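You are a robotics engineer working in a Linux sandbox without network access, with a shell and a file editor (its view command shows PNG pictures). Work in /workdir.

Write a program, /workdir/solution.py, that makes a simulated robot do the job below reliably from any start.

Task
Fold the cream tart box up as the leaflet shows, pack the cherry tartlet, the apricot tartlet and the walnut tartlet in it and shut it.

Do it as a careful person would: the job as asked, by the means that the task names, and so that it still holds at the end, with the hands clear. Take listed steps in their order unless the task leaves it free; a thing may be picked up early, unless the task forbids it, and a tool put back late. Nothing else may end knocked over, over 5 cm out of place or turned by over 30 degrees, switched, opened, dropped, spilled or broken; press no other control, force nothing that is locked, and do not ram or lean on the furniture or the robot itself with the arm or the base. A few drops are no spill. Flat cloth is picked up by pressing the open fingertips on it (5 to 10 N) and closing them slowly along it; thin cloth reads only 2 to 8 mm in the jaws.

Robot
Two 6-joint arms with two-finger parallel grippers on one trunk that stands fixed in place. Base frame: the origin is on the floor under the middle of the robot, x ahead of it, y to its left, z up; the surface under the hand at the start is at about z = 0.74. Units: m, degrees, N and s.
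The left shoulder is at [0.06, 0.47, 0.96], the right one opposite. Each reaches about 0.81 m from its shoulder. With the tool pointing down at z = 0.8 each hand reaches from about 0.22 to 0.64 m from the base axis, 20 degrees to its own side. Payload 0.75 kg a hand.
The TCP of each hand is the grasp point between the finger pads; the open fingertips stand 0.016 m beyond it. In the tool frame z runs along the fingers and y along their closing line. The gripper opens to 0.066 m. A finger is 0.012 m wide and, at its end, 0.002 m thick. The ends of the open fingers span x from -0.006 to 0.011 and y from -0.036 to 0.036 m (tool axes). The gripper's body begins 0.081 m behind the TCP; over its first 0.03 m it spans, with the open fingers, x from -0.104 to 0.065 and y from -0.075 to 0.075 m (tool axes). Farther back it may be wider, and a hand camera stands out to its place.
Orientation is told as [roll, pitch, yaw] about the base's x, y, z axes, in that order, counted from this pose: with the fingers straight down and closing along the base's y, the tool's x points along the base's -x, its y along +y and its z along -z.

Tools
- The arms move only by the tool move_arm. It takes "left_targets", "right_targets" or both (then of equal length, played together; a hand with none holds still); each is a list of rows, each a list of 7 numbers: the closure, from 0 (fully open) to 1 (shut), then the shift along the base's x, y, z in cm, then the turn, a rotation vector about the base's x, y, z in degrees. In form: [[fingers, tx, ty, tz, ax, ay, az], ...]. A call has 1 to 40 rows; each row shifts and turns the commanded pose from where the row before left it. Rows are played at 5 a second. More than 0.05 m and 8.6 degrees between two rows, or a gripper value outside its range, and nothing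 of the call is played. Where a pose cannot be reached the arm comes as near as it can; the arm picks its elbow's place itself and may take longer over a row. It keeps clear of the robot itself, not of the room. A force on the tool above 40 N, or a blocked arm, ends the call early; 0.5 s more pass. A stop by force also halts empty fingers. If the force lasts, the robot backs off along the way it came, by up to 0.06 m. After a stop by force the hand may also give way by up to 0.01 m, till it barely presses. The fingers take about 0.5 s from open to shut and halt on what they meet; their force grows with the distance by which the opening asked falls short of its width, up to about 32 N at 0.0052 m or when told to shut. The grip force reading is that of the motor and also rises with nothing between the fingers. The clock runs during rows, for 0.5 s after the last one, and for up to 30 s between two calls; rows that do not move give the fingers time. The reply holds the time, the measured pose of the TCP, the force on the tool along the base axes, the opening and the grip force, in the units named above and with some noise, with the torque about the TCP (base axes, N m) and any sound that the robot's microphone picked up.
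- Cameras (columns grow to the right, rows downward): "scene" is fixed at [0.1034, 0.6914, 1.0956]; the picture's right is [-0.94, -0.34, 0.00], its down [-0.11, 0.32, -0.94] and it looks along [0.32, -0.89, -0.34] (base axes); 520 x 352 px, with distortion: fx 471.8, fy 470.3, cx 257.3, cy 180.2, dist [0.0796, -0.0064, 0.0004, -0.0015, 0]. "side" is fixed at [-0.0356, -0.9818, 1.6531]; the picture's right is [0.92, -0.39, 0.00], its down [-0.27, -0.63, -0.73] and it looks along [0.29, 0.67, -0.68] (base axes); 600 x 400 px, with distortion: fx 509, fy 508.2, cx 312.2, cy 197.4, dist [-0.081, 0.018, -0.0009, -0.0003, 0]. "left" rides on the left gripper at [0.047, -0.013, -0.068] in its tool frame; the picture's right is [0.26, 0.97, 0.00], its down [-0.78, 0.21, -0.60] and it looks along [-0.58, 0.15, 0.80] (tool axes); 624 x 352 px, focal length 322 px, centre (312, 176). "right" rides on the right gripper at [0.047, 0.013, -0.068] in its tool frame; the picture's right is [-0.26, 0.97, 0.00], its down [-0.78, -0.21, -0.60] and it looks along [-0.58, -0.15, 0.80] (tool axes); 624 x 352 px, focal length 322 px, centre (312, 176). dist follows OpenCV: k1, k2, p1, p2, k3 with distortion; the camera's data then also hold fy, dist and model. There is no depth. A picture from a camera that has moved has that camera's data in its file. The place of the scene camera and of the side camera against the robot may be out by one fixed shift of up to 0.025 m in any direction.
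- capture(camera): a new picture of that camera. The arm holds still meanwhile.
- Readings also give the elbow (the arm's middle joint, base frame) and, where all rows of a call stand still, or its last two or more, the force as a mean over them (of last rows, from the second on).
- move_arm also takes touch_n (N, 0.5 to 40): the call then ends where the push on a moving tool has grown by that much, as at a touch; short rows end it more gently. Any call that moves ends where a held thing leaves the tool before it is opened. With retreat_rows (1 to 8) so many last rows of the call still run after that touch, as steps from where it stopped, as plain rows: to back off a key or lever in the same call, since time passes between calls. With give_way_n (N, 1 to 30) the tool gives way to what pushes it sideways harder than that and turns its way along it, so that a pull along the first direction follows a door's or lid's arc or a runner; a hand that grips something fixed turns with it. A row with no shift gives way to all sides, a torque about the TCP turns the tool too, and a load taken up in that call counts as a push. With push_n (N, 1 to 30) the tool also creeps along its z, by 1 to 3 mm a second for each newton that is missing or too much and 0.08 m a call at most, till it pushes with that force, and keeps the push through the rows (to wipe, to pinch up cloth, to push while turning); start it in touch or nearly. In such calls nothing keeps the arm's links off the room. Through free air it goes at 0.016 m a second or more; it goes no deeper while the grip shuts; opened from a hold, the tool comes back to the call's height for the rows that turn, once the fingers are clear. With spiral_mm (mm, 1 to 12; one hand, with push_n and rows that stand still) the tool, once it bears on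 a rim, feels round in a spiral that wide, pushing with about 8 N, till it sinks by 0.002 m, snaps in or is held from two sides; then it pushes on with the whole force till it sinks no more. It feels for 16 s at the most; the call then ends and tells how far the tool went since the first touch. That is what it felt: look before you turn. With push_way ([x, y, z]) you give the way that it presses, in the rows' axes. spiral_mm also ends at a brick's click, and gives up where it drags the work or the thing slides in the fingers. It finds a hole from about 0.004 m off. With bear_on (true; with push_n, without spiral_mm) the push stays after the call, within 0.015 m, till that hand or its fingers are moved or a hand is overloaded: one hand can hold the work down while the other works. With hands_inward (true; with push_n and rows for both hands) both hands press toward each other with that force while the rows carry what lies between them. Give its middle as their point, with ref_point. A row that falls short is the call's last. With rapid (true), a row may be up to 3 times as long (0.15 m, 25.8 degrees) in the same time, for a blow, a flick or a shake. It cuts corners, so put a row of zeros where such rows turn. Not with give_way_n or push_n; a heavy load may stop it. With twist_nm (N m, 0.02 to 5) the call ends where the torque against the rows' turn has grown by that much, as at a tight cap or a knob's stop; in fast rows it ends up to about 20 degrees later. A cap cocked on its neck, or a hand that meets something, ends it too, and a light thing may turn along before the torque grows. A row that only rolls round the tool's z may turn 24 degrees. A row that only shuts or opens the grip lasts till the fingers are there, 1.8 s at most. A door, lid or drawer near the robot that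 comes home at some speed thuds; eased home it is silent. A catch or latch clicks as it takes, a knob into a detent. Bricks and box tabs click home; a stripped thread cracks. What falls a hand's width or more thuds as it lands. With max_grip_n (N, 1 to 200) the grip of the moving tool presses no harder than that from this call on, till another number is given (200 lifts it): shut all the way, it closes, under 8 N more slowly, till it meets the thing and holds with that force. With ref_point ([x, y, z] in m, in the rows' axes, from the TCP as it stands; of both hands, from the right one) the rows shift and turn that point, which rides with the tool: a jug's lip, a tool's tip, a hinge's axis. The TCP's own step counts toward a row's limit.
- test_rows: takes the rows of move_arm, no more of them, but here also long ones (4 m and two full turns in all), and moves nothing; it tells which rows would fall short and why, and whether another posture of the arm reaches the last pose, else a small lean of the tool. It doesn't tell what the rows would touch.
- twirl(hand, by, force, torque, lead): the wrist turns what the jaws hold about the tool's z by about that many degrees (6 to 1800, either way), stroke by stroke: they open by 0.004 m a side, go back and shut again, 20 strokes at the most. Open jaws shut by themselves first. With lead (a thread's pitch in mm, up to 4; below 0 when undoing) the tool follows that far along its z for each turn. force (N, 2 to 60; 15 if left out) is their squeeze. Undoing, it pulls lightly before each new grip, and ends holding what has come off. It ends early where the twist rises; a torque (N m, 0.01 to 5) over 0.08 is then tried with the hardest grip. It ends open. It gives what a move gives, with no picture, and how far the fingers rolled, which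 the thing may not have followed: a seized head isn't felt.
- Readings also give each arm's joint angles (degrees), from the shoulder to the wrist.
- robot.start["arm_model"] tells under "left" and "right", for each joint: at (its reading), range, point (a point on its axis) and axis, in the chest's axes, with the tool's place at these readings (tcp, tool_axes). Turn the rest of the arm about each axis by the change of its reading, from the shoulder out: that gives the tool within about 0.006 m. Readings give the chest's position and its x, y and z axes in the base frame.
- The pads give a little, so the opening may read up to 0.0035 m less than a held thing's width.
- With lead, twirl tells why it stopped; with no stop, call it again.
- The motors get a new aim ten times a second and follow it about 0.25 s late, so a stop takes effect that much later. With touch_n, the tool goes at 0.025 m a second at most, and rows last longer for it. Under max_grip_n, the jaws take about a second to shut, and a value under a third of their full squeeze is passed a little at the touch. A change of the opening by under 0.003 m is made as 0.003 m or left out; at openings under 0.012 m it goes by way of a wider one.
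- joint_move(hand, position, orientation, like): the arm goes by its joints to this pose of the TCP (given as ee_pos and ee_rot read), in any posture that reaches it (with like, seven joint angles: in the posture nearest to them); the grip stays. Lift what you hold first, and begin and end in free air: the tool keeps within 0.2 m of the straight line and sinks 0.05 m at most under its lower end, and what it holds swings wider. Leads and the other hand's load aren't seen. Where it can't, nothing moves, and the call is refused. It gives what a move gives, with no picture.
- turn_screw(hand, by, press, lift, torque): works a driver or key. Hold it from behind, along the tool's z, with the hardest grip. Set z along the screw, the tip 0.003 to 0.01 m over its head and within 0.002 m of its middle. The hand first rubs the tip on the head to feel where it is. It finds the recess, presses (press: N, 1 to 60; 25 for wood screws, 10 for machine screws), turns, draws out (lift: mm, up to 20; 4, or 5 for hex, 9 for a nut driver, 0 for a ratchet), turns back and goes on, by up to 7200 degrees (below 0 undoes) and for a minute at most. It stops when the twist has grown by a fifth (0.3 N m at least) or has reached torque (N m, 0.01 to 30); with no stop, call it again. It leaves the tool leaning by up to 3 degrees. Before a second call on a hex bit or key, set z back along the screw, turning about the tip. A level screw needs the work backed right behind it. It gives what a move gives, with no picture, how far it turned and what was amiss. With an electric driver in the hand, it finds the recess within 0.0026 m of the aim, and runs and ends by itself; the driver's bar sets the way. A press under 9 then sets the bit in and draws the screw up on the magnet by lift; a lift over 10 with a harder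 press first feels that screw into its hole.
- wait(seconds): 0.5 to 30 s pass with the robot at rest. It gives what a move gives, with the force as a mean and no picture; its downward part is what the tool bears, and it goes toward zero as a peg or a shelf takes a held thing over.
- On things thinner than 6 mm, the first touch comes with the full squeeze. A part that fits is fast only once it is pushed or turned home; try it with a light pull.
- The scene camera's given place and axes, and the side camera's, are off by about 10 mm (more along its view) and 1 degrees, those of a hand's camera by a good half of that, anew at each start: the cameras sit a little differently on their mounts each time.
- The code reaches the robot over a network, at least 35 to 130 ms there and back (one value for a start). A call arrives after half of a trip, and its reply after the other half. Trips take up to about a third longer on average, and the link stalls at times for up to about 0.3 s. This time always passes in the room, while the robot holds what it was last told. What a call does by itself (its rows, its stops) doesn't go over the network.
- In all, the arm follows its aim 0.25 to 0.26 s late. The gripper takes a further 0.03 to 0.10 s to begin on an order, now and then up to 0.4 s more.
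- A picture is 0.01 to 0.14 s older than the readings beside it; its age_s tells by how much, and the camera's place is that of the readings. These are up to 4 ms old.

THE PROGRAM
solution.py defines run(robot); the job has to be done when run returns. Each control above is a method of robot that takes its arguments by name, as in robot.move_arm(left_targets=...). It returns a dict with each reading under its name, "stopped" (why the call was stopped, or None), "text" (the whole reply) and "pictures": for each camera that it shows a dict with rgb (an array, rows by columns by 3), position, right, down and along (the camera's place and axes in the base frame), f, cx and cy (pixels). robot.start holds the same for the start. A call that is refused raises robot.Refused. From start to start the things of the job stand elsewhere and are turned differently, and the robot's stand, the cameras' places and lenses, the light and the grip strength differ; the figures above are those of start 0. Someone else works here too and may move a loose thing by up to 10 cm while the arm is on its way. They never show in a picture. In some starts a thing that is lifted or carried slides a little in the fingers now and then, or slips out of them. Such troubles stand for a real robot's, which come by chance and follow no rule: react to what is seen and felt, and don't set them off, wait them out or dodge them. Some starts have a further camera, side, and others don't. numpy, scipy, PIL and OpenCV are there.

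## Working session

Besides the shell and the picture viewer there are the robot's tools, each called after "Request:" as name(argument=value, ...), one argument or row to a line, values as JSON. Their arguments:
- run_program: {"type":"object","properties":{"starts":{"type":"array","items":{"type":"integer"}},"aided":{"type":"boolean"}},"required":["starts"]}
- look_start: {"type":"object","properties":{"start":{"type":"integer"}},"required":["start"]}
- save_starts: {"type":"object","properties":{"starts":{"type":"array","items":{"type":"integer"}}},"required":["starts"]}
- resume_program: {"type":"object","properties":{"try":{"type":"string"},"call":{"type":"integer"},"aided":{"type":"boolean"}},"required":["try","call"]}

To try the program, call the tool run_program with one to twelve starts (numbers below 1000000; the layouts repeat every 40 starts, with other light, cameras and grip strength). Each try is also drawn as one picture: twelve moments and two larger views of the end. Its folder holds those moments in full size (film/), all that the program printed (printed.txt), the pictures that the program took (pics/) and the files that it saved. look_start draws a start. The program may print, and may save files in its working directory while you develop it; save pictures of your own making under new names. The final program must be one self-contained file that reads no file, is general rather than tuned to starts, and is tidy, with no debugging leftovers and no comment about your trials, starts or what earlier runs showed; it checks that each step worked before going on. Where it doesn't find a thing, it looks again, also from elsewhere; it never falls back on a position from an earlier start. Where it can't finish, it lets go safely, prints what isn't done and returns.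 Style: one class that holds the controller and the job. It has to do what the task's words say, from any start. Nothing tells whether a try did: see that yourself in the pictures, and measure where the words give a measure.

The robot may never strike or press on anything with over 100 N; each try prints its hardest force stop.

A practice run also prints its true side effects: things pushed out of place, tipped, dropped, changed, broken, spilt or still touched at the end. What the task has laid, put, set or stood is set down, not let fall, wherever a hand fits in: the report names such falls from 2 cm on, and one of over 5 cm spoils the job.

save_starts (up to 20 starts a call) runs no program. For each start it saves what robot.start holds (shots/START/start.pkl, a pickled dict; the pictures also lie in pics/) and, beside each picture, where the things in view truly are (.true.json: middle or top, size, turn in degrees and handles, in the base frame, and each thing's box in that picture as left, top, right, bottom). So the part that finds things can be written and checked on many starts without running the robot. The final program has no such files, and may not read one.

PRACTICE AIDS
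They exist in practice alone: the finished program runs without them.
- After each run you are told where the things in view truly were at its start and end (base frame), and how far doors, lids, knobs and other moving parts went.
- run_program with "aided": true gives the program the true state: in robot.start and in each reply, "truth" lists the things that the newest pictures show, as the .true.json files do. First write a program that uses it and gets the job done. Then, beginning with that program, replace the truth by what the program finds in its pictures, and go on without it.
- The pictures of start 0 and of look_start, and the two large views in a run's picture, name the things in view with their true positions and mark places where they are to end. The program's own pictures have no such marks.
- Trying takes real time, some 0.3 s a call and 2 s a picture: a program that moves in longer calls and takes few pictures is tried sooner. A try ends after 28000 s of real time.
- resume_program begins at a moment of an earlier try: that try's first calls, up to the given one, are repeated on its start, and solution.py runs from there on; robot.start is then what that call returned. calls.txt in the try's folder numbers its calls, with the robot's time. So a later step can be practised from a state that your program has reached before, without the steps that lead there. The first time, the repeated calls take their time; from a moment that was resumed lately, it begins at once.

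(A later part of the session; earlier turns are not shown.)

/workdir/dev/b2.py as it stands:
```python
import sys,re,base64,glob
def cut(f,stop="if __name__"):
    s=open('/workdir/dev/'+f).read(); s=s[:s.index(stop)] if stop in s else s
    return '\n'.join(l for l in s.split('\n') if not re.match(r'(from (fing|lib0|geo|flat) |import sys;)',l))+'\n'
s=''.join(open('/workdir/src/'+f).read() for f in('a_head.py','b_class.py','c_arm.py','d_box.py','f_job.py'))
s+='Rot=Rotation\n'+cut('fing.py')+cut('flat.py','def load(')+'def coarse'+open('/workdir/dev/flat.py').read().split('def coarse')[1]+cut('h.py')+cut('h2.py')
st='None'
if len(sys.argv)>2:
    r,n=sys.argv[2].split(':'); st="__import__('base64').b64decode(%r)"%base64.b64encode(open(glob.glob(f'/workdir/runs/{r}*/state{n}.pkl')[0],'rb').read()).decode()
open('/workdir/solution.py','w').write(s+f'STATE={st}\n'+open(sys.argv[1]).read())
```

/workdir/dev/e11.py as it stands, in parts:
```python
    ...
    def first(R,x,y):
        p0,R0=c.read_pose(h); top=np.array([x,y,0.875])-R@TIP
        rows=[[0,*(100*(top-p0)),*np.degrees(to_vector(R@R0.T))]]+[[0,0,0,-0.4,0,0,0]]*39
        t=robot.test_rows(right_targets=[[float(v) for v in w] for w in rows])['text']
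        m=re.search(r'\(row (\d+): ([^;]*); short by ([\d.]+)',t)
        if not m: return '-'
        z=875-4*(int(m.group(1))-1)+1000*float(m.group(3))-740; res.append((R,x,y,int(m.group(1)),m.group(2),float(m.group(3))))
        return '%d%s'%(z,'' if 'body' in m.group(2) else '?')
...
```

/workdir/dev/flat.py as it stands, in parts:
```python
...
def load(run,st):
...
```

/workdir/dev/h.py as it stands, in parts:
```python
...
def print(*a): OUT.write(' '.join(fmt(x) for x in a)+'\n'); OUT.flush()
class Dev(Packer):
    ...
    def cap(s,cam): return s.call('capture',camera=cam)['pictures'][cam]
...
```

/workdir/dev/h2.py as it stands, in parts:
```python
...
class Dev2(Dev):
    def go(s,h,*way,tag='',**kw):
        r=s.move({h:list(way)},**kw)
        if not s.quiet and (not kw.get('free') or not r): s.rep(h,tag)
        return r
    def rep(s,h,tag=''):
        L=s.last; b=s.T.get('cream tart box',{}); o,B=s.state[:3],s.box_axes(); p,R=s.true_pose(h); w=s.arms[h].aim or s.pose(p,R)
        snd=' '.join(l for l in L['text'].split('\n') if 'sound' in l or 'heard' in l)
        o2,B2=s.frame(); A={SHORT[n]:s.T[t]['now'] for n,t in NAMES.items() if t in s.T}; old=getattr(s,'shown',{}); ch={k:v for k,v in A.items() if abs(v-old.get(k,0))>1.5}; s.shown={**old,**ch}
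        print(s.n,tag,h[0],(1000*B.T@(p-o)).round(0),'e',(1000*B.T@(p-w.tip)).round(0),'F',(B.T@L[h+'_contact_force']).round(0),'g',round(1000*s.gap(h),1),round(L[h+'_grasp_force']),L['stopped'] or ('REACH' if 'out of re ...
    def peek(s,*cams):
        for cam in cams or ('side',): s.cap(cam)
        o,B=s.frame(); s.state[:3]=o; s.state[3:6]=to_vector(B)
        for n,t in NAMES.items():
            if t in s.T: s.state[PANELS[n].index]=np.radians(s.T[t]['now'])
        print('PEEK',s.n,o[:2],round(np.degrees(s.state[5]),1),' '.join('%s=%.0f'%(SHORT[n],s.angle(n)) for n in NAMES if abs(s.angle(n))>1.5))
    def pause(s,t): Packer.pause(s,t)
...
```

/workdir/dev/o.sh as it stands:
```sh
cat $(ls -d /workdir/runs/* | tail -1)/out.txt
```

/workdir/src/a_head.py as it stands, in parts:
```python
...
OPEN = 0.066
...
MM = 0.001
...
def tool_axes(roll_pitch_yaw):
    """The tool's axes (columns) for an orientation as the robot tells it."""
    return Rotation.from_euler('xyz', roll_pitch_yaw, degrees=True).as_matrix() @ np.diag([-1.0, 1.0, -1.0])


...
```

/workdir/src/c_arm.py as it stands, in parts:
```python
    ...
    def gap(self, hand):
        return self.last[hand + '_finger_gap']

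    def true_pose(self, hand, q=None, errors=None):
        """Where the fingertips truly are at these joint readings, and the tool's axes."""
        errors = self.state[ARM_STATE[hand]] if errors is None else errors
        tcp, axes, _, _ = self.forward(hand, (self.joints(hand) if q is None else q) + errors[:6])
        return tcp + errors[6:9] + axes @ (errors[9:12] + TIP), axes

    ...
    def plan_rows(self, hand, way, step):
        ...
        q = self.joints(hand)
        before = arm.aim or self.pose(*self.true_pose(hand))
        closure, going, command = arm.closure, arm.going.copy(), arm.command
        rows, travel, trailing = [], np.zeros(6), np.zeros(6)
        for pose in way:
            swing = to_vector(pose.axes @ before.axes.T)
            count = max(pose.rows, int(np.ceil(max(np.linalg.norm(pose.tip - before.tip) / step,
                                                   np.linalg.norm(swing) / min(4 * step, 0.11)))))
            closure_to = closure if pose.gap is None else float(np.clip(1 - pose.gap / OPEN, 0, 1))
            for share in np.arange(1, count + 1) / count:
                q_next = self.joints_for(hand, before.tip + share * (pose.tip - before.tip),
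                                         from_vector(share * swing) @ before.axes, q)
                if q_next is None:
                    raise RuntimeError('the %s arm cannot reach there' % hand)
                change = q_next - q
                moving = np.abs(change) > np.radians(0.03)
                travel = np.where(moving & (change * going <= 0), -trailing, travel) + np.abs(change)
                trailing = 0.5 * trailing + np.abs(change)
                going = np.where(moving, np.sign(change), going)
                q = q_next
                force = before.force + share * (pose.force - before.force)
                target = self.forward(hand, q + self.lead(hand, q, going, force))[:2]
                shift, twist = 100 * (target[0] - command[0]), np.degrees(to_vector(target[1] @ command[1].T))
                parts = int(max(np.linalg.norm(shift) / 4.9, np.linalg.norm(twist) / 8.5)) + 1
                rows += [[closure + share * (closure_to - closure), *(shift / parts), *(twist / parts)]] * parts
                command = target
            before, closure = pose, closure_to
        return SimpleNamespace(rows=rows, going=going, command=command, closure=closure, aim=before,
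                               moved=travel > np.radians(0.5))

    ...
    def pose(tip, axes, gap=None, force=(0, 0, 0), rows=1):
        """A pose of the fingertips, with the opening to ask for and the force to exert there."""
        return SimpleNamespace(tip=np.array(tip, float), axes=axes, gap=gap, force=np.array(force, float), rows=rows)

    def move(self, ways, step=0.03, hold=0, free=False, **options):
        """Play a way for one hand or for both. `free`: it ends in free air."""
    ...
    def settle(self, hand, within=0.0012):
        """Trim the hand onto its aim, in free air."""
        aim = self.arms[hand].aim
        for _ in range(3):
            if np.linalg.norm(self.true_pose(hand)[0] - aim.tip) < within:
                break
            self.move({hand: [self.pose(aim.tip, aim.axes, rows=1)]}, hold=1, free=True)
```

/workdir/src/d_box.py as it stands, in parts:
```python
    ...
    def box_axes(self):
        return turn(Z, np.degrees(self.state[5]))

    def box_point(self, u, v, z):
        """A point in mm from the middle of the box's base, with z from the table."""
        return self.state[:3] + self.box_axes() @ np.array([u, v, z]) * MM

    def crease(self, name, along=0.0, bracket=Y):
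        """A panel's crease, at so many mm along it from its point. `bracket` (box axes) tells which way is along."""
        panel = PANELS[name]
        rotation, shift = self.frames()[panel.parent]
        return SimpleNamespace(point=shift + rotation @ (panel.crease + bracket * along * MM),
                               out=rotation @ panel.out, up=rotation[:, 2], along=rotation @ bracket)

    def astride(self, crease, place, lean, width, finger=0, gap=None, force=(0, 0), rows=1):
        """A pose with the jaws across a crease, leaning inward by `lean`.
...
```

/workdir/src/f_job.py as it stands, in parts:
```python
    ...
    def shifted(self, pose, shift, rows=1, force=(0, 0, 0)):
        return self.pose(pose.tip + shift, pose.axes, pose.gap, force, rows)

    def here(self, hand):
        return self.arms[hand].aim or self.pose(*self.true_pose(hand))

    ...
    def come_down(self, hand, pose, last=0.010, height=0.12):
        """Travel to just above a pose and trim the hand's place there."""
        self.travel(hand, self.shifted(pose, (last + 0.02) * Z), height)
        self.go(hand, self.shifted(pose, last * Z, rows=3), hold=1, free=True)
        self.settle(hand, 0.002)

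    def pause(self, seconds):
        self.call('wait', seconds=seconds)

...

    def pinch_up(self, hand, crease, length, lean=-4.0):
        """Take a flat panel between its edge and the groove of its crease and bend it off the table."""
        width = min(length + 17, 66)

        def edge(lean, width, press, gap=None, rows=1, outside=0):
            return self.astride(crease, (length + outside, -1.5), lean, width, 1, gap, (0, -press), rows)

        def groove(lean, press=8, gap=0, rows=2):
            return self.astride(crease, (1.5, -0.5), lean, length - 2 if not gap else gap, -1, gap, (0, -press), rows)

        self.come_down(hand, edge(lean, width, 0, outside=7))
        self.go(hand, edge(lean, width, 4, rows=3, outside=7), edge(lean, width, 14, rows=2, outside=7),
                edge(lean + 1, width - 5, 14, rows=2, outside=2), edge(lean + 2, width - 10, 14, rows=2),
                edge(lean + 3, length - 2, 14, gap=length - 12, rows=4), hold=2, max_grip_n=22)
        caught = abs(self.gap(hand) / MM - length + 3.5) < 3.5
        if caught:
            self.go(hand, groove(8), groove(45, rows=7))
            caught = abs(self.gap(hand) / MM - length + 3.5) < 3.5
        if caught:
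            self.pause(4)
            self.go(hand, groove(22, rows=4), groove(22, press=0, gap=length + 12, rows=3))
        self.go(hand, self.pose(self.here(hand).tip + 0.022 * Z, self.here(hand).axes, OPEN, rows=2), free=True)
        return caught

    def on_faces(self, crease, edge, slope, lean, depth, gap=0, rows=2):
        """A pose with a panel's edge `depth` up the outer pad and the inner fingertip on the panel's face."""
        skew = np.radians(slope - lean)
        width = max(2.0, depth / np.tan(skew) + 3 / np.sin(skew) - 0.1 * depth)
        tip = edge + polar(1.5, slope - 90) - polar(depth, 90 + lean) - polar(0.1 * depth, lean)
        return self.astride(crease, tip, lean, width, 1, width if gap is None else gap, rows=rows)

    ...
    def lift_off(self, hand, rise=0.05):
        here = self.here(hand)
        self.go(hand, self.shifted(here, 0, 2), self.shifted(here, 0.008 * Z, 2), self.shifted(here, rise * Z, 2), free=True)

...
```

```bash
cd /workdir; python3 - <<'E'
s=open('dev/h2.py').read()
s=s.replace("for cam in cams or ('side',): s.cap(cam)","for cam in cams: s.cap(cam)").replace("        print('PEEK'","        if cams: print('PEEK'")
open('dev/h2.py','w').write(s)
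E
cat > dev/e16.py <<'E'
@guard
def run(c):
    h='right'; c.move({'left':[c.pose([0.3,0.3,1.0],tool_axes([0,0,0]))]},free=True); c.peek('side'); c.quiet=True
    for kind,along,L,W in(('slit',-117,48.5,46),('groove',-50,50.4,48.9)):
      for lean in(-6,-4.5,-3,-1.5,0,1.5):
        c.peek(); cr=c.crease('far side',along)
        def edge(w,press,out,gap=None,rows=2): return c.astride(cr,(L+out,-1.5),lean,w,1,gap,(0,-press),rows)
        c.come_down(h,edge(W+12,0,6),height=0.03)
        c.go(h,edge(W+12,4,6,rows=3),edge(W+12,22,6),hold=1); z=c.true_pose(h)[0][2]
        c.go(h,edge(W+12,22,6,gap=W-14,rows=5),hold=2,max_grip_n=20); c.rep(h,'%s %.1f z%.1f'%(kind,lean,1e3*z-740))
        c.go(h,edge(W+12,0,6,gap=W-2),c.shifted(edge(W+12,0,6),0.02*Z,2),free=True)
E
python3 dev/b2.py dev/e16.py 015:20
```

```text
(no output)
```

Request:
resume_program(
  try="015_start8",
  call=20,
  aided=true,
)

```text
start 8: the program ran to its end; ended at 253 s after 64 calls; force stops 0; side effects: none; picture: runs/032_start8/film.png
truly, at the start (base frame, m): cream tart box middle [0.391, -0.061, 0.741], turned 169.0 degrees; cherry tartlet middle [0.416, 0.274, 0.754], turned -110.0 degrees; cream tart box inside top [0.391, -0.063, 0.743], turned 169.0 degrees; apricot tartlet middle [0.492, 0.242, 0.754], turned -70.0 degrees; walnut tartlet middle [0.567, 0.21, 0.754], turned -30.0 degrees; cream tart box right side middle [0.271, -0.039, 0.741], turned to 0.0 degrees (shut 90.0, open 0.0); cream tart box back wall middle [0.37, -0.176, 0.741], turned to -0.0 degrees (shut 90.0, open 0.0); black baking tray middle [0.492, 0.242, 0.746], turned -110.0 degrees; cream tart box right back ear middle [0.25, -0.153, 0.741], turned to 0.0 degrees (shut 90.0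, open 0.0); cream tart box inner wall middle [0.423, 0.109, 0.741], turned to 0.0 degrees (shut 90.0, open 0.0); cream tart box front wall middle [0.413, 0.054, 0.741], turned to -0.0 degrees (shut 90.0, open 0.0); cream tart box right front ear middle [0.292, 0.077, 0.741], turned to -0.0 degrees (shut 90.0, open 0.0); cream tart box left side middle [0.512, -0.083, 0.741], turned to 0.0 degrees (shut 90.0, open 0.0); cream tart box wall top middle [0.418, 0.082, 0.741], turned to -0.0 degrees (shut 90.0, open 0.0); cream tart box left back ear middle [0.491, -0.198, 0.741], turned to 0.0 degrees (shut 90.0, open 0.0); cream tart box lid middle [0.35, -0.285, 0.741], turned to 0.0 degrees (shut 90.0, open 0.0)
truly, at the end (base frame, m): cream tart box middle [0.386, -0.051, 0.742], turned 168.0 degrees; cherry tartlet middle [0.416, 0.274, 0.754], turned -110.0 degrees; cream tart box inside top [0.386, -0.053, 0.743], turned 168.0 degrees; apricot tartlet middle [0.492, 0.242, 0.754], turned -70.0 degrees; walnut tartlet middle [0.567, 0.21, 0.754], turned -30.0 degrees; cream tart box left side middle [0.507, -0.075, 0.742], turned to 0.0 degrees (shut 90.0, open 0.0); cream tart box left back ear middle [0.483, -0.189, 0.742], turned to 0.3 degrees (shut 90.0, open 0.0); cream tart box back wall middle [0.363, -0.165, 0.742], turned to 0.0 degrees (shut 90.0, open 0.0); cream tart box left front ear middle [0.53, 0.04, 0.742], turned to 0.1 degrees (shut 90.0, open 0.0); cream tart box left lid wing middle [0.451, -0.3, 0.742], turned to 0.1 degrees (shut 90.0, open 0.0); tart box leaflet middle [0.694, -0.157, 0.873], turned -77.0 degrees; cream tart box front wall middle [0.41, 0.063, 0.742], turned to 0.1 degrees (shut 90.0, open 0.0); cream tart box lid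 middle [0.341, -0.275, 0.742], turned to -0.0 degrees (shut 90.0, open 0.0); cream tart box wall top middle [0.415, 0.091, 0.742], turned to 0.0 degrees (shut 90.0, open 0.0); cream tart box right side middle [0.266, -0.027, 0.742], turned to 0.0 degrees (shut 90.0, open 0.0); cream tart box right back ear middle [0.243, -0.141, 0.742], turned to 0.1 degrees (shut 90.0, open 0.0)
truly, parts that move: cream tart box right side turns from 90 (shut) to 0 (open) degrees: 0 at the start, 0 to 0 on the way, 0 at the end; cream tart box back wall turns from 90 (shut) to 0 (open) degrees: -0 at the start, -0 to 0.1 on the way, 0 at the end; cream tart box right back ear turns from 90 (shut) to 0 (open) degrees: 0 at the start, 0 to 0.1 on the way, 0.1 at the end; cream tart box inner wall turns from 90 (shut) to 0 (open) degrees: 0 at the start, 0 to 0 on the way, -0 at the end; cream tart box front wall turns from 90 (shut) to 0 (open) degrees: -0 at the start, -0 to 0.1 on the way, 0.1 at the end; cream tart box right front ear turns from 90 (shut) to 0 (open) degrees: -0 at the start, -0 to -0 on the way, -0 at the end; cream tart box left side turns from 90 (shut) to 0 (open) degrees: 0 at the start, -0.1 to 1.5 on the way, 0 at the end; cream tart box wall top turns from 90 (shut) to 0 (open) degrees: -0 at the start, -0 to -0 on the way, 0 at the end
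```

```bash
cd /workdir; sh dev/o.sh
```

```text
PEEK 22 [0.391 -0.061] -10.7 
26 slit -6.0 z4.9 r [134 -118 4] e [11 -1 1] F [4 -1 18] g 33.4 5   | [1 -1 1]  
31 slit -4.5 z3.7 r [127 -118 3] e [4 -1 1] F [5 3 14] g 36.5 16   | [1 0 0]  
36 slit -3.0 z3.1 r [124 -117 3] e [1 0 2] F [3 1 27] g 48.5 18   | [3 1 1]  
41 slit -1.5 z3.8 r [120 -117 3] e [-3 0 2] F [2 1 32] g 49.0 18   | [1 1 0]  
46 slit 0.0 z4.7 r [120 -117 4] e [-3 0 4] F [2 -1 35] g 51.1 18   | [3 3 0]  
51 slit 1.5 z4.8 r [120 -116 4] e [-3 1 5] F [2 1 34] g 49.8 18   | [2 1 0]  
57 groove -6.0 z4.5 r [133 -51 3] e [10 -1 0] F [8 6 18] g 35.7 2   | [0 -1 0]  
62 groove -4.5 z4.0 r [129 -51 2] e [5 -1 0] F [10 8 23] g 39.7 16   | [2 -2 0]  
68 groove -3.0 z3.4 r [126 -51 2] e [3 -1 1] F [-3 -6 25] g 48.8 18   | [4 1 0]  
73 groove -1.5 z2.8 r [124 -50 4] e [0 0 3] F [2 0 16] g 44.1 18   | [-1 1 0]  
78 groove 0.0 z4.4 r [122 -49 4] e [-2 1 4] F [4 2 33] g 54.0 18   | [2 1 1]  
83 groove 1.5 z4.5 r [116 -48 4] e [-7 2 5] F [-12 -14 32] g 36.5 4   | [4 2 0]  
MARK 84
```

```bash
cd /workdir; cat > dev/e16.py <<'E'
@guard
def run(c):
    h='right'; c.move({'left':[c.pose([0.3,0.3,1.0],tool_axes([0,0,0]))]},free=True); c.peek('side'); c.quiet=True
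    for kind,along,L,W,PR in(('slit',-117,48.5,46,8),('slit',-117,48.5,46,14)):
      for lean in(-4,-3,-2,-1,0,1,2.5):
        c.peek(); cr=c.crease('far side',along)
        def edge(w,press,out,gap=None,rows=2): return c.astride(cr,(L+out,max(-1.5,1.5+w*np.radians(lean))+1),lean,w,1,gap,(0,-press),rows)
        c.come_down(h,edge(W+12,0,6),height=0.03)
        c.go(h,edge(W+12,4,6,rows=3),edge(W+12,PR,6),hold=1); z=c.true_pose(h)[0][2]
        c.go(h,edge(W+12,PR,6,gap=W-14,rows=5),hold=2,max_grip_n=20); c.rep(h,'%s %.1f z%.1f'%(PR,lean,1e3*z-740))
        c.go(h,edge(W+12,0,6,gap=W-2),c.shifted(edge(W+12,0,6),0.02*Z,2),free=True)
E
python3 dev/b2.py dev/e16.py 015:20
```

```text
(no output)
```

Request:
resume_program(
  try="015_start8",
  call=20,
  aided=true,
)

```text
start 8: the program ran to its end; ended at 169 s after 75 calls; force stops 0; side effects: none; picture: runs/033_start8/film.png
truly, at the start (base frame, m): cream tart box middle [0.391, -0.061, 0.741], turned 169.0 degrees; cherry tartlet middle [0.416, 0.274, 0.754], turned -110.0 degrees; cream tart box inside top [0.391, -0.063, 0.743], turned 169.0 degrees; apricot tartlet middle [0.492, 0.242, 0.754], turned -70.0 degrees; walnut tartlet middle [0.567, 0.21, 0.754], turned -30.0 degrees; cream tart box right side middle [0.271, -0.039, 0.741], turned to 0.0 degrees (shut 90.0, open 0.0); cream tart box back wall middle [0.37, -0.176, 0.741], turned to -0.0 degrees (shut 90.0, open 0.0); black baking tray middle [0.492, 0.242, 0.746], turned -110.0 degrees; cream tart box right back ear middle [0.25, -0.153, 0.741], turned to 0.0 degrees (shut 90.0, open 0.0); cream tart box inner wall middle [0.423, 0.109, 0.741], turned to 0.0 degrees (shut 90.0, open 0.0); cream tart box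 front wall middle [0.413, 0.054, 0.741], turned to -0.0 degrees (shut 90.0, open 0.0); cream tart box right front ear middle [0.292, 0.077, 0.741], turned to -0.0 degrees (shut 90.0, open 0.0); cream tart box left side middle [0.512, -0.083, 0.741], turned to 0.0 degrees (shut 90.0, open 0.0); cream tart box wall top middle [0.418, 0.082, 0.741], turned to -0.0 degrees (shut 90.0, open 0.0); cream tart box left back ear middle [0.491, -0.198, 0.741], turned to 0.0 degrees (shut 90.0, open 0.0); cream tart box lid middle [0.35, -0.285, 0.741], turned to 0.0 degrees (shut 90.0, open 0.0)
truly, at the end (base frame, m): cream tart box middle [0.374, -0.041, 0.742], turned 168.0 degrees; cherry tartlet middle [0.416, 0.274, 0.754], turned -110.0 degrees; cream tart box inside top [0.374, -0.043, 0.743], turned 168.0 degrees; apricot tartlet middle [0.492, 0.242, 0.754], turned -70.0 degrees; walnut tartlet middle [0.567, 0.21, 0.754], turned -30.0 degrees; cream tart box left back ear middle [0.471, -0.18, 0.742], turned to 0.0 degrees (shut 90.0, open 0.0); cream tart box left side middle [0.494, -0.066, 0.742], turned to 0.0 degrees (shut 90.0, open 0.0); cream tart box left lid wing middle [0.438, -0.291, 0.742], turned to 0.1 degrees (shut 90.0, open 0.0); cream tart box back wall middle [0.351, -0.156, 0.741], turned to 0.0 degrees (shut 90.0, open 0.0); cream tart box lid middle [0.329, -0.265, 0.741], turned to 0.0 degrees (shut 90.0, open 0.0); tart box leaflet middle [0.694, -0.157, 0.873], turned -77.0 degrees; cream tart box left front ear middle [0.518, 0.05, 0.742], turned to 0.0 degrees (shut 90.0, open 0.0); cream tart box right back ear middle [0.231, -0.131, 0.742], turned to 0.0 degrees (shut 90.0, open 0.0); cream tart box lid flap middle [0.307, -0.37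, 0.742], turned to 0.0 degrees (shut 90.0, open 0.0); cream tart box front wall middle [0.398, 0.073, 0.742], turned to -0.0 degrees (shut 90.0, open 0.0); cream tart box right lid wing middle [0.218, -0.246, 0.742], turned to 0.0 degrees (shut 90.0, open 0.0)
truly, parts that move: cream tart box right side turns from 90 (shut) to 0 (open) degrees: 0 at the start, 0 to 0 on the way, 0 at the end; cream tart box back wall turns from 90 (shut) to 0 (open) degrees: -0 at the start, -0 to -0 on the way, 0 at the end; cream tart box right back ear turns from 90 (shut) to 0 (open) degrees: 0 at the start, 0 to 0 on the way, 0 at the end; cream tart box inner wall turns from 90 (shut) to 0 (open) degrees: 0 at the start, 0 to 0 on the way, 0 at the end; cream tart box front wall turns from 90 (shut) to 0 (open) degrees: -0 at the start, -0 to -0 on the way, -0 at the end; cream tart box right front ear turns from 90 (shut) to 0 (open) degrees: -0 at the start, -0 to -0 on the way, -0 at the end; cream tart box left side turns from 90 (shut) to 0 (open) degrees: 0 at the start, 0 to 1.2 on the way, 0 at the end; cream tart box wall top turns from 90 (shut) to 0 (open) degrees: -0 at the start, -0 to -0 on the way, -0 at the end
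```

```bash
cd /workdir; sh dev/o.sh
```

```text
PEEK 22 [0.391 -0.061] -10.7 
26 8 -4.0 z4.0 r [128 -117 4] e [5 0 1] F [-2 -5 9] g 35.0 9   | [0 0 0]  
31 8 -3.0 z3.8 r [124 -117 3] e [1 0 0] F [-1 -2 12] g 43.5 19   | [2 0 0]  
36 8 -2.0 z3.7 r [122 -116 3] e [-1 1 0] F [2 2 13] g 43.5 18   | [2 1 0]  
41 8 -1.0 z3.8 r [123 -116 5] e [0 1 2] F [4 4 3] g 32.9 1   | [-4 1 0]  
46 8 0.0 z4.9 r [122 -117 5] e [-1 0 1] F [2 3 3] g 32.5 1   | [2 0 1]  
51 8 1.0 z5.0 r [117 -116 5] e [-6 1 0] F [-3 -2 16] g 32.7 2   | [6 2 1]  
57 8 2.5 z6.3 r [116 -116 5] e [-7 1 0] F [0 2 16] g 32.9 1   | [6 1 0]  
62 14 -4.0 z4.1 r [126 -119 3] e [3 -2 0] F [3 1 15] g 37.2 16   | [1 0 0]  
68 14 -3.0 z3.0 r [125 -118 3] e [2 -1 1] F [-6 -9 19] g 43.1 18   | [2 -1 0]  
74 14 -2.0 z3.8 r [123 -118 5] e [0 -1 2] F [0 -1 7] g 33.8 5   | [-4 1 0]  
79 14 -1.0 z3.9 r [122 -119 4] e [-1 -2 0] F [4 2 10] g 33.4 5   | [-5 0 0]  
84 14 0.0 z4.5 r [123 -118 5] e [0 -1 1] F [-1 -1 18] g 42.8 19   | [1 1 0]  
89 14 1.0 z5.1 r [116 -116 5] e [-7 1 0] F [-6 -4 22] g 33.6 4   | [5 2 0]  
94 14 2.5 z5.6 r [116 -116 5] e [-8 1 0] F [1 2 11] g 32.1 0   | [5 1 0]  
MARK 95
```

```bash
cd /workdir; cat > dev/e16.py <<'E'
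@guard
def run(c):
    h='right'; c.move({'left':[c.pose([0.3,0.3,1.0],tool_axes([0,0,0]))]},free=True); c.peek('side'); c.quiet=True
    for kind,along,L,W,PR in(('slit',-117,48.5,46,22),('groove',-50,50.4,48.9,22)):
      for lean in(-3,-2,-1,0,1,2):
        c.peek(); cr=c.crease('far side',along)
        def edge(l,w,press,out,gap=None,rows=2,push=0): return c.astride(cr,(L+out,-0.5),l,w,1,gap,(-push,-press),rows)
        G=W+1.3
        c.come_down(h,edge(lean-4,G,0,9),height=0.03)
        c.go(h,edge(lean-4,G,2,9,rows=3),edge(lean-4,G,2,-4,rows=4,push=2),hold=1); c.rep(h,'  slid')
        tip,R=c.true_pose(h); out=(tip-cr.point)@cr.out*1e3+G/2-L
        c.go(h,edge(lean,G,8,out,rows=2,push=1),edge(lean,G,PR,out),hold=1); z=c.true_pose(h)[0][2]
        c.go(h,edge(lean,G,PR,out,gap=W-14,rows=5),hold=2,max_grip_n=17); c.rep(h,'%s %.1f z%.1f'%(kind,lean,1e3*z-740))
        c.go(h,edge(lean,W+3,0,out+1.5,gap=W+3),c.shifted(edge(lean,W+3,0,out+1.5),0.02*Z,2),free=True)
      if kind=='slit':
        p=c.pose(c.box_point(0,-80,3),c.box_axes()@tool_axes([0,0,90]),0.066); c.come_down(h,p,height=0.03)
        c.go(h,c.shifted(p,0,2,(0,0,-8)),c.shifted(p,np.array([0.39,-0.09,0.74])-c.state[:3],6,(2,0,-8))); c.lift_off(h)
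E
python3 dev/b2.py dev/e16.py 015:20
```

```text
(no output)
```

Request:
resume_program(
  try="015_start8",
  call=20,
  aided=true,
)

```text
start 8: the program ran to its end; ended at 289 s after 80 calls; force stops 0; side effects: none; picture: runs/034_start8/film.png
truly, at the start (base frame, m): cream tart box middle [0.391, -0.061, 0.741], turned 169.0 degrees; cherry tartlet middle [0.416, 0.274, 0.754], turned -110.0 degrees; cream tart box inside top [0.391, -0.063, 0.743], turned 169.0 degrees; apricot tartlet middle [0.492, 0.242, 0.754], turned -70.0 degrees; walnut tartlet middle [0.567, 0.21, 0.754], turned -30.0 degrees; cream tart box right side middle [0.271, -0.039, 0.741], turned to 0.0 degrees (shut 90.0, open 0.0); cream tart box back wall middle [0.37, -0.176, 0.741], turned to -0.0 degrees (shut 90.0, open 0.0); black baking tray middle [0.492, 0.242, 0.746], turned -110.0 degrees; cream tart box right back ear middle [0.25, -0.153, 0.741], turned to 0.0 degrees (shut 90.0, open 0.0); cream tart box inner wall middle [0.423, 0.109, 0.741], turned to 0.0 degrees (shut 90.0, open 0.0); cream tart box front wall middle [0.413, 0.054, 0.741], turned to -0.0 degrees (shut 90.0, open 0.0); cream tart box right front ear middle [0.292, 0.077, 0.741], turned to -0.0 degrees (shut 90.0, open 0.0); cream tart box left side middle [0.512, -0.083, 0.741], turned to 0.0 degrees (shut 90.0, open 0.0); cream tart box wall top middle [0.418, 0.082, 0.741], turned to -0.0 degrees (shut 90.0, open 0.0); cream tart box left back ear middle [0.491, -0.198, 0.741], turned to 0.0 degrees (shut 90.0, open 0.0); cream tart box lid middle [0.35, -0.285, 0.741], turned to 0.0 degrees (shut 90.0, open 0.0)
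truly, at the end (base frame, m): cream tart box middle [0.345, -0.064, 0.742], turned 169.0 degrees; cherry tartlet middle [0.416, 0.274, 0.754], turned -110.0 degrees; cream tart box inside top [0.345, -0.066, 0.743], turned 169.0 degrees; apricot tartlet middle [0.492, 0.242, 0.754], turned -70.0 degrees; walnut tartlet middle [0.567, 0.21, 0.754], turned -30.0 degrees; cream tart box left side middle [0.466, -0.087, 0.742], turned to 0.0 degrees (shut 90.0, open 0.0); cream tart box left back ear middle [0.444, -0.201, 0.742], turned to 0.3 degrees (shut 90.0, open 0.0); cream tart box back wall middle [0.324, -0.179, 0.741], turned to -0.0 degrees (shut 90.0, open 0.0); cream tart box left front ear middle [0.487, 0.029, 0.742], turned to 0.0 degrees (shut 90.0, open 0.0); cream tart box left lid wing middle [0.413, -0.312, 0.742], turned to 0.1 degrees (shut 90.0, open 0.0); cream tart box front wall middle [0.367, 0.051, 0.742], turned to 0.1 degrees (shut 90.0, open 0.0); cream tart box lid middle [0.303, -0.288, 0.741], turned to 0.0 degrees (shut 90.0, open 0.0); tart box leaflet middle [0.694, -0.157, 0.873], turned -77.0 degrees; cream tart box wall top middle [0.372, 0.079, 0.742], turned to -0.0 degrees (shut 90.0, open 0.0); cream tart box inner wall middle [0.377, 0.106, 0.742], turned to -0.0 degrees (shut 90.0, open 0.0); cream tart box right side middle [0.225, -0.041, 0.742], turned to 0.0 degrees (shut 90.0, open 0.0)
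truly, parts that move: cream tart box right side turns from 90 (shut) to 0 (open) degrees: 0 at the start, 0 to 0 on the way, 0 at the end; cream tart box back wall turns from 90 (shut) to 0 (open) degrees: -0 at the start, -0.1 to 0.1 on the way, -0 at the end; cream tart box right back ear turns from 90 (shut) to 0 (open) degrees: 0 at the start, 0 to 0 on the way, 0 at the end; cream tart box inner wall turns from 90 (shut) to 0 (open) degrees: 0 at the start, 0 to 0 on the way, -0 at the end; cream tart box front wall turns from 90 (shut) to 0 (open) degrees: -0 at the start, -0 to 0.1 on the way, 0.1 at the end; cream tart box right front ear turns from 90 (shut) to 0 (open) degrees: -0 at the start, -0 to -0 on the way, -0 at the end; cream tart box left side turns from 90 (shut) to 0 (open) degrees: 0 at the start, -0.1 to 1.9 on the way, 0 at the end; cream tart box wall top turns from 90 (shut) to 0 (open) degrees: -0 at the start, -0 to -0 on the way, -0 at the end
```

```bash
cd /workdir; sh dev/o.sh
```

```text
PEEK 22 [0.391 -0.061] -10.7 
25   slid r [118 -116 6] e [-1 1 2] F [9 5 -1] g 47.1 1   | [-2 1 0]  
27 slit -3.0 z3.5 r [119 -117 3] e [2 0 1] F [-5 -4 22] g 43.5 16   | [-3 0 0]  
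31   slid r [119 -116 5] e [1 1 1] F [6 5 0] g 48.8 0   | [-1 0 0]  
33 slit -2.0 z3.5 r [120 -117 4] e [1 0 2] F [-5 -6 26] g 47.9 15   | [-1 0 0]  
37   slid r [119 -118 5] e [1 -1 2] F [6 2 0] g 46.4 1   | [-2 1 0]  
39 slit -1.0 z4.0 r [119 -119 2] e [0 -2 1] F [-5 -5 24] g 43.5 15   | [-4 0 0]  
43   slid r [120 -118 4] e [2 -1 1] F [7 4 0] g 48.8 1   | [0 0 0]  
45 slit 0.0 z4.5 r [120 -119 4] e [0 -2 3] F [-4 -8 28] g 48.1 15   | [0 0 0]  fbe=3
49   slid r [117 -117 4] e [-1 0 2] F [6 4 1] g 46.0 0   | [-9 2 0]  fbe=-0
51 slit 1.0 z5.1 r [113 -117 5] e [-4 0 4] F [-5 -5 31] g 34.6 8   | [-9 2 0]  
55   slid r [118 -117 3] e [-1 0 2] F [7 4 1] g 48.3 0   | [-10 2 -1]  
57 slit 2.0 z5.4 r [111 -117 4] e [-7 0 4] F [-9 -7 35] g 32.9 3   | [-9 2 -1]  
65   slid r [118 -50 5] e [-1 0 1] F [8 5 0] g 51.3 0   | [-2 1 0]  
67 groove -3.0 z3.2 r [119 -51 3] e [1 -1 0] F [-2 -4 25] g 49.0 16   | [-2 1 0]  
71   slid r [118 -50 5] e [-1 0 1] F [8 6 0] g 49.2 1   | [-4 0 0]  
73 groove -2.0 z3.2 r [118 -51 3] e [0 -1 1] F [-2 -3 23] g 48.5 16   | [-4 0 0]  
77   slid r [121 -51 5] e [2 -1 2] F [8 5 0] g 51.9 1   | [0 0 0]  
79 groove -1.0 z3.7 r [120 -51 4] e [-1 -1 2] F [-1 -3 29] g 50.9 16   | [-1 1 0]  
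84   slid r [120 -51 4] e [1 -1 1] F [8 6 0] g 49.2 1   | [-2 0 0]  
86 groove 0.0 z4.7 r [120 -51 4] e [0 -1 3] F [-3 -6 27] g 48.6 16   | [-2 0 0]  fs=2
90   slid r [116 -49 3] e [-2 1 1] F [7 7 -1] g 50.5 1   | [-9 0 1]  fs=0
92 groove 1.0 z4.3 r [112 -49 4] e [-5 1 3] F [-7 -7 32] g 37.6 8   | [-8 0 1]  
97   slid r [116 -49 4] e [-3 1 2] F [6 6 0] g 51.5 0   | [-11 0 0]  
99 groove 2.0 z5.5 r [110 -49 4] e [-6 1 4] F [-5 -7 32] g 35.9 2   | [-10 0 0]  
MARK 100
```

```bash
cd /workdir; python3 - <<'E'
s=open('src/f_job.py').read()
a=s.index("    def pinch_up("); b=s.index("    def on_faces(")
s=s[:a]+'''    def pinch_up(self, hand, crease, length, span, tilt=0.0, spare=3.5):
        """Bend a flat panel off the table: one fingertip presses in the crease or slit that lies `span`
        inside its edge, the other squeezes the edge, and the hand rolls over the first."""
        width = span + spare

        def edge(lean, press, outside, push=0, gap=None, rows=2):
            return self.astride(crease, (length + outside, -0.5), lean + tilt, width, 1, gap, (-push, -press), rows)

        def rolled(lean, press, gap=0, rows=2):
            return self.astride(crease, (length + outside - width, 1.0), lean + tilt, width - 2, -1, gap, (0, -press), rows)

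        self.come_down(hand, edge(-6.5, 0, 9), height=0.04)
        self.go(hand, edge(-6.5, 2, 9, rows=3), edge(-6.5, 2, -6, push=2, rows=4), hold=1)
        outside = ((self.true_pose(hand)[0] - crease.point) @ crease.out + self.gap(hand) / 2) / MM - length
        self.go(hand, edge(-3, 8, outside, push=1), edge(-2.5, 20, outside), edge(-2.5, 20, outside, gap=0, rows=1),
                edge(-2, 20, outside, gap=0, rows=4), rolled(6, 22), rolled(20, 20), rolled(45, 10, rows=4), max_grip_n=17)
        caught = self.gap(hand) / MM > span - 8
        if caught:
            self.pause(3)
            self.go(hand, rolled(24, 10, rows=4), rolled(24, 0, gap=min(width + 10, 66), rows=3))
        self.go(hand, self.pose(self.here(hand).tip + 0.022 * Z, self.here(hand).axes, OPEN, rows=2), free=True)
        return caught

'''+s[b:]
open('src/f_job.py','w').write(s)
E
cat > dev/e17.py <<'E'
@guard
def run(c):
    h='right'; c.move({'left':[c.pose([0.3,0.3,1.0],tool_axes([0,0,0]))]},free=True); c.peek('side')
    for name,along,br,L,W in(('far side',-117,Y,48.5,46),('near side',-117,Y,48.5,46),('flap',0,X,42.7,41.2),('far wing',-100,Y,42,40.5),('near wing',-100,Y,42,40.5)):
        c.peek(); print(name,c.pinch_up(h,c.crease(name,along,br),L,W)); c.pause(1); c.rep(h,'END')
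        c.go(h,c.shifted(c.here(h),0.06*Z),free=True)
    c.peek(); c.pinch_up('left',c.crease('inner wall',0,X),46.4,44.9); c.pause(1); c.rep('left','END')
E
python3 dev/b2.py dev/e17.py 015:20
```

```text
(no output)
```

Request:
resume_program(
  try="015_start8",
  call=20,
  aided=true,
)

```text
start 8: the program ran to its end; ended at 56 s after 13 calls; force stops 0; side effects: none; picture: runs/035_start8/film.png
truly, at the start (base frame, m): cream tart box middle [0.391, -0.061, 0.741], turned 169.0 degrees; cherry tartlet middle [0.416, 0.274, 0.754], turned -110.0 degrees; cream tart box inside top [0.391, -0.063, 0.743], turned 169.0 degrees; apricot tartlet middle [0.492, 0.242, 0.754], turned -70.0 degrees; walnut tartlet middle [0.567, 0.21, 0.754], turned -30.0 degrees; cream tart box right side middle [0.271, -0.039, 0.741], turned to 0.0 degrees (shut 90.0, open 0.0); cream tart box back wall middle [0.37, -0.176, 0.741], turned to -0.0 degrees (shut 90.0, open 0.0); black baking tray middle [0.492, 0.242, 0.746], turned -110.0 degrees; cream tart box right back ear middle [0.25, -0.153, 0.741], turned to 0.0 degrees (shut 90.0, open 0.0); cream tart box inner wall middle [0.423, 0.109, 0.741], turned to 0.0 degrees (shut 90.0, open 0.0); cream tart box front wall middle [0.413, 0.054, 0.741], turned to -0.0 degrees (shut 90.0, open 0.0); cream tart box right front ear middle [0.292, 0.077, 0.741], turned to -0.0 degrees (shut 90.0, open 0.0); cream tart box left side middle [0.512, -0.083, 0.741], turned to 0.0 degrees (shut 90.0, open 0.0); cream tart box wall top middle [0.418, 0.082, 0.741], turned to -0.0 degrees (shut 90.0, open 0.0); cream tart box left back ear middle [0.491, -0.198, 0.741], turned to 0.0 degrees (shut 90.0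, open 0.0); cream tart box lid middle [0.35, -0.285, 0.741], turned to 0.0 degrees (shut 90.0, open 0.0)
truly, at the end (base frame, m): cream tart box middle [0.382, -0.058, 0.742], turned 168.0 degrees; cherry tartlet middle [0.416, 0.274, 0.754], turned -110.0 degrees; cream tart box inside top [0.382, -0.059, 0.743], turned 168.0 degrees; apricot tartlet middle [0.492, 0.242, 0.754], turned -70.0 degrees; walnut tartlet middle [0.567, 0.21, 0.754], turned -30.0 degrees; cream tart box right back ear middle [0.238, -0.145, 0.742], turned to 0.7 degrees (shut 90.0, open 0.0); cream tart box back wall middle [0.357, -0.172, 0.742], turned to -0.0 degrees (shut 90.0, open 0.0); cream tart box right lid wing middle [0.223, -0.26, 0.742], turned to 0.0 degrees (shut 90.0, open 0.0); cream tart box right side middle [0.262, -0.032, 0.742], turned to 0.0 degrees (shut 90.0, open 0.0); cream tart box lid middle [0.334, -0.281, 0.741], turned to 0.0 degrees (shut 90.0, open 0.0); cream tart box left back ear middle [0.477, -0.197, 0.746], turned to 0.1 degrees (shut 90.0, open 0.0); cream tart box right front ear middle [0.287, 0.083, 0.742], turned to 0.0 degrees (shut 90.0, open 0.0); cream tart box lid flap middle [0.311, -0.385, 0.742], turned to 0.0 degrees (shut 90.0, open 0.0); cream tart box left lid wing middle [0.443, -0.308, 0.742], turned to 0.1 degrees (shut 90.0, open 0.0); cream tart box front wall middle [0.407, 0.057, 0.742], turned to -0.0 degrees (shut 90.0, open 0.0); cream tart box left side middle [0.502, -0.083, 0.746], turned to 10.5 degrees (shut 90.0, open 0.0)
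truly, parts that move: cream tart box right side turns from 90 (shut) to 0 (open) degrees: 0 at the start, 0 to 0 on the way, 0 at the end; cream tart box back wall turns from 90 (shut) to 0 (open) degrees: -0 at the start, -0 to -0 on the way, -0 at the end; cream tart box right back ear turns from 90 (shut) to 0 (open) degrees: 0 at the start, 0 to 0.7 on the way, 0.7 at the end; cream tart box inner wall turns from 90 (shut) to 0 (open) degrees: 0 at the start, 0 to 0 on the way, 0 at the end; cream tart box front wall turns from 90 (shut) to 0 (open) degrees: -0 at the start, -0 to -0 on the way, -0 at the end; cream tart box right front ear turns from 90 (shut) to 0 (open) degrees: -0 at the start, -0 to -0 on the way, 0 at the end; cream tart box left side turns from 90 (shut) to 0 (open) degrees: 0 at the start, 0 to 10.5 on the way, 10.5 at the end; cream tart box wall top turns from 90 (shut) to 0 (open) degrees: -0 at the start, -0 to -0 on the way, -0 at the end
```

```bash
cd /workdir; sh dev/o.sh
```

```text
PEEK 22 [0.391 -0.061] -10.7 
27  r [116 -117 5] e [0 0 2] F [7 4 -1] g 50.2 0   | [-3 0 0]  
28  r [103 -121 9] e [0 0 0] F [0 1 -1] g 9.5 0 stopped in row 18 (right hand): the held thing left the tool; the commanded pose is now the measured one  | [1 1 0]  fs=10 ffe=2
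far side False
30 END r [105 -125 32] e [2 -4 0] F [2 4 -4] g 65.5 0   | [-9 1 -1]  
32  r [-107 -118 45] e [0 0 0] F [0 2 0] g 50.5 0 REACH  | [0 0 0]  
33  r [-112 -119 40] e [0 0 0] F [1 2 2] g 50.5 0 REACH  | [0 0 0]  
Traceback (most recent call last):
  File "solution.py", line 655, in run
    try: f(c)
         ~^^^
  File "solution.py", line 666, in run
    c.peek(); print(name,c.pinch_up(h,c.crease(name,along,br),L,W)); c.pause(1); c.rep(h,'END')
                         ~~~~~~~~~~^^^^^^^^^^^^^^^^^^^^^^^^^^^^^^^
  File "solution.py", line 376, in pinch_up
    self.come_down(hand, edge(-6.5, 0, 9), height=0.04)
    ~~~~~~~~~~~~~~^^^^^^^^^^^^^^^^^^^^^^^^^^^^^^^^^^^^^
  File "solution.py", line 358, in come_down
    self.settle(hand, 0.002)
    ~~~~~~~~~~~^^^^^^^^^^^^^
  File "solution.py", line 272, in settle
    if np.linalg.norm(self.true_pose(hand)[0] - aim.tip) < within:
                                                ^^^^^^^
AttributeError: 'NoneType' object has no attribute 'tip'

MARK 33
```

```bash
cd /workdir; python3 - <<'E'
import pickle
L=pickle.load(open('runs/035_start8/log.pkl','rb'))
for e in L:
    if e['n'] in (28,32,33): print(e['n'],len(list(e['kw'].values())[0]),e['L']['text'][:900]); print(e['L']['right_joint angles'])
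import numpy as np
e=[e for e in L if e['n']==32][0]; print(np.round(e['kw']['right_targets'],1))
E
```

```text
28 18 clock: 48.8
left_ee_pos: [0.3093, 0.301, 1.0173]
left_ee_rot: [3.2, -3.0, -3.5]
left_contact_force: [0.8, -0.7, 0.0]
left_ft_torque: [-0.05, 0.02, -0.06]
left_finger_gap: 0.0659
left_grasp_force: 0.2
left_joint angles: [37.0, -10.8, 0.0, 110.3, -4.4, 79.8, 34.3]
left_elbow: [0.0619, 0.469, 1.2661]
right_ee_pos: [0.4549, -0.1845, 0.7582]
right_ee_rot: [-42.6, -1.9, 80.3]
right_contact_force: [0.5, 1.0, -0.7]
right_ft_torque: [-0.05, -0.03, -0.05]
right_finger_gap: 0.0095
right_grasp_force: 0.0
right_joint angles: [49.3, 39.0, 0.0, 107.7, -80.4, 35.1, 39.6]
right_elbow: [0.2132, -0.292, 1.1559]
right joints allow a turn about the tool's z of: [130.0, -210.0]
chest position: [0.0001, -0.0, 0.9602]
chest axes: [[1.0, 0.0, 0.0], [0.0, 1.0, 0.0], [0.0, 0.0, 1.0]]
stopped in row 18 (right hand): the held thing left the tool; the commanded pose is now the measured one
[49.3, 39.0, 0.0, 107.7, -80.4, 35.1, 39.6]
32 14 clock: 55.0
left_ee_pos: [0.3093, 0.3011, 1.0173]
left_ee_rot: [3.2, -3.0, -3.5]
left_contact_force: [0.1, 0.3, -1.3]
left_ft_torque: [-0.06, 0.03, -0.07]
left_finger_gap: 0.0659
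left_grasp_force: 0.2
left_joint angles: [37.0, -10.8, 0.0, 110.3, -4.4, 79.8, 34.3]
left_elbow: [0.0619, 0.469, 1.2661]
right_ee_pos: [0.2492, -0.1427, 0.7997]
right_ee_rot: [-10.9, -2.0, 78.6]
right_contact_force: [0.3, 1.7, 0.1]
right_ft_torque: [-0.03, -0.02, -0.01]
right_finger_gap: 0.0505
right_grasp_force: 0.1
right_joint angles: [65.4, 20.7, 0.0, 117.6, -16.5, 38.5, -0.4]
right_elbow: [0.1272, -0.323, 1.22]
right hand out of reach, approached as far as the arm can: row 11 (row 11: the arm would meet the robot's body; short by 0.003 m and 0.0 degrees)
right joints allow a turn about the tool's z of: [170.0, -170.0]
chest position: [0.0001, -0.0, 0.9602]
chest axes: [[1.0, 0.0, 0.0], [0.0, 1.0, 0.0], [0.0,
[65.4, 20.7, 0.0, 117.6, -16.5, 38.5, -0.4]
33 4 clock: 55.8
left_ee_pos: [0.3093, 0.3011, 1.0173]
left_ee_rot: [3.2, -3.0, -3.5]
left_contact_force: [0.3, 0.3, 0.4]
left_ft_torque: [-0.02, 0.06, -0.02]
left_finger_gap: 0.0659
left_grasp_force: 0.0
left_joint angles: [37.0, -10.8, 0.0, 110.3, -4.4, 79.8, 34.3]
left_elbow: [0.0619, 0.469, 1.2661]
right_ee_pos: [0.2445, -0.143, 0.7936]
right_ee_rot: [-10.3, -1.7, 78.6]
right_contact_force: [1.3, 1.4, 2.5]
right_ft_torque: [-0.09, 0.01, 0.02]
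right_finger_gap: 0.0505
right_grasp_force: 0.0
right_joint angles: [65.7, 21.3, 0.0, 118.0, -15.8, 37.8, -0.5]
right_elbow: [0.1281, -0.32, 1.2181]
right hand out of reach, approached as far as the arm can: row 1 (row 1: the arm would meet the robot's body; short by 0.012 m and 1.0 degrees)
right joints allow a turn about the tool's z of: [0.0, -20.0]
chest position: [0.0001, -0.0, 0.9602]
chest axes: [[1.0, 0.0, 0.0], [0.0, 1.0, 0.0], [0.0, 0.0, 1.
[65.7, 21.3, 0.0, 118.0, -15.8, 37.8, -0.5]
[[ 0.1 -2.4 -0.1 -0.9 -0.3  3.8 -0. ]
 [ 0.2 -1.9  0.4 -0.4  0.5  3.   0. ]
 [ 0.2 -1.9  0.4 -0.4  0.5  3.   0. ]
 [ 0.2 -1.9  0.4 -0.4  0.5  3.  -0. ]
 [ 0.2 -1.9  0.4 -0.4  0.5  3.  -0. ]
 [ 0.2 -1.9  0.4 -0.4  0.5  3.  -0. ]
 [ 0.2 -1.9  0.4 -0.4  0.5  3.  -0. ]
 [ 0.2 -1.9  0.4 -0.4  0.5  3.  -0. ]
 [ 0.2 -1.9  0.4 -0.4  0.5  3.  -0. ]
 [ 0.2 -1.9  0.5 -0.4  0.8  2.9  0.1]
 [ 0.2 -2.   0.1 -1.2 -0.6  3.5 -0. ]
 [ 0.2 -1.9  0.4 -0.4  0.5  3.  -0.1]
 [ 0.2  0.  -0.  -0.6  0.  -0.1 -0.5]
 [ 0.2  0.   0.   0.   0.   0.   0. ]]
```

```bash
cd /workdir; python3 - <<'E'
s=open('src/c_arm.py').read()
s=s.replace("closure_to = closure if pose.gap","closure = closure if pose.gap").replace("[[closure + share * (closure_to - closure), *","[[closure, *").replace("before, closure = pose, closure_to","before = pose")
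s=s.replace("""        aim = self.arms[hand].aim
        for _ in range(3):
            if np""","""        aim = self.arms[hand].aim
        for _ in range(3):
            if aim is None or np""")
open('src/c_arm.py','w').write(s)
s=open('src/f_job.py').read()
s=s.replace("spare=3.5","spare=1.0").replace("rolled(45, 10, rows=4)","rolled(42, 16, rows=4)")
open('src/f_job.py','w').write(s)
E
cat > dev/e17.py <<'E'
@guard
def run(c):
    h='right'; c.move({'left':[c.pose([0.3,0.3,1.0],tool_axes([0,0,0]))]},free=True); c.peek('side')
    for name,along,br,L,W in(('far side',-117,Y,48.5,46),('near side',112,Y,48.5,46),('flap',0,X,42.7,42.7),('far wing',-100,Y,42,42)):
        c.peek(); print(name,c.pinch_up(h,c.crease(name,along,br),L,W)); c.pause(1); c.rep(h,'END')
        c.go(h,c.shifted(c.here(h),0.06*Z),free=True)
    c.peek(); c.pinch_up('left',c.crease('inner wall',0,X),46.4,46.4); c.pause(1); c.rep('left','END')
E
python3 dev/b2.py dev/e17.py 015:20
```

```text
(no output)
```

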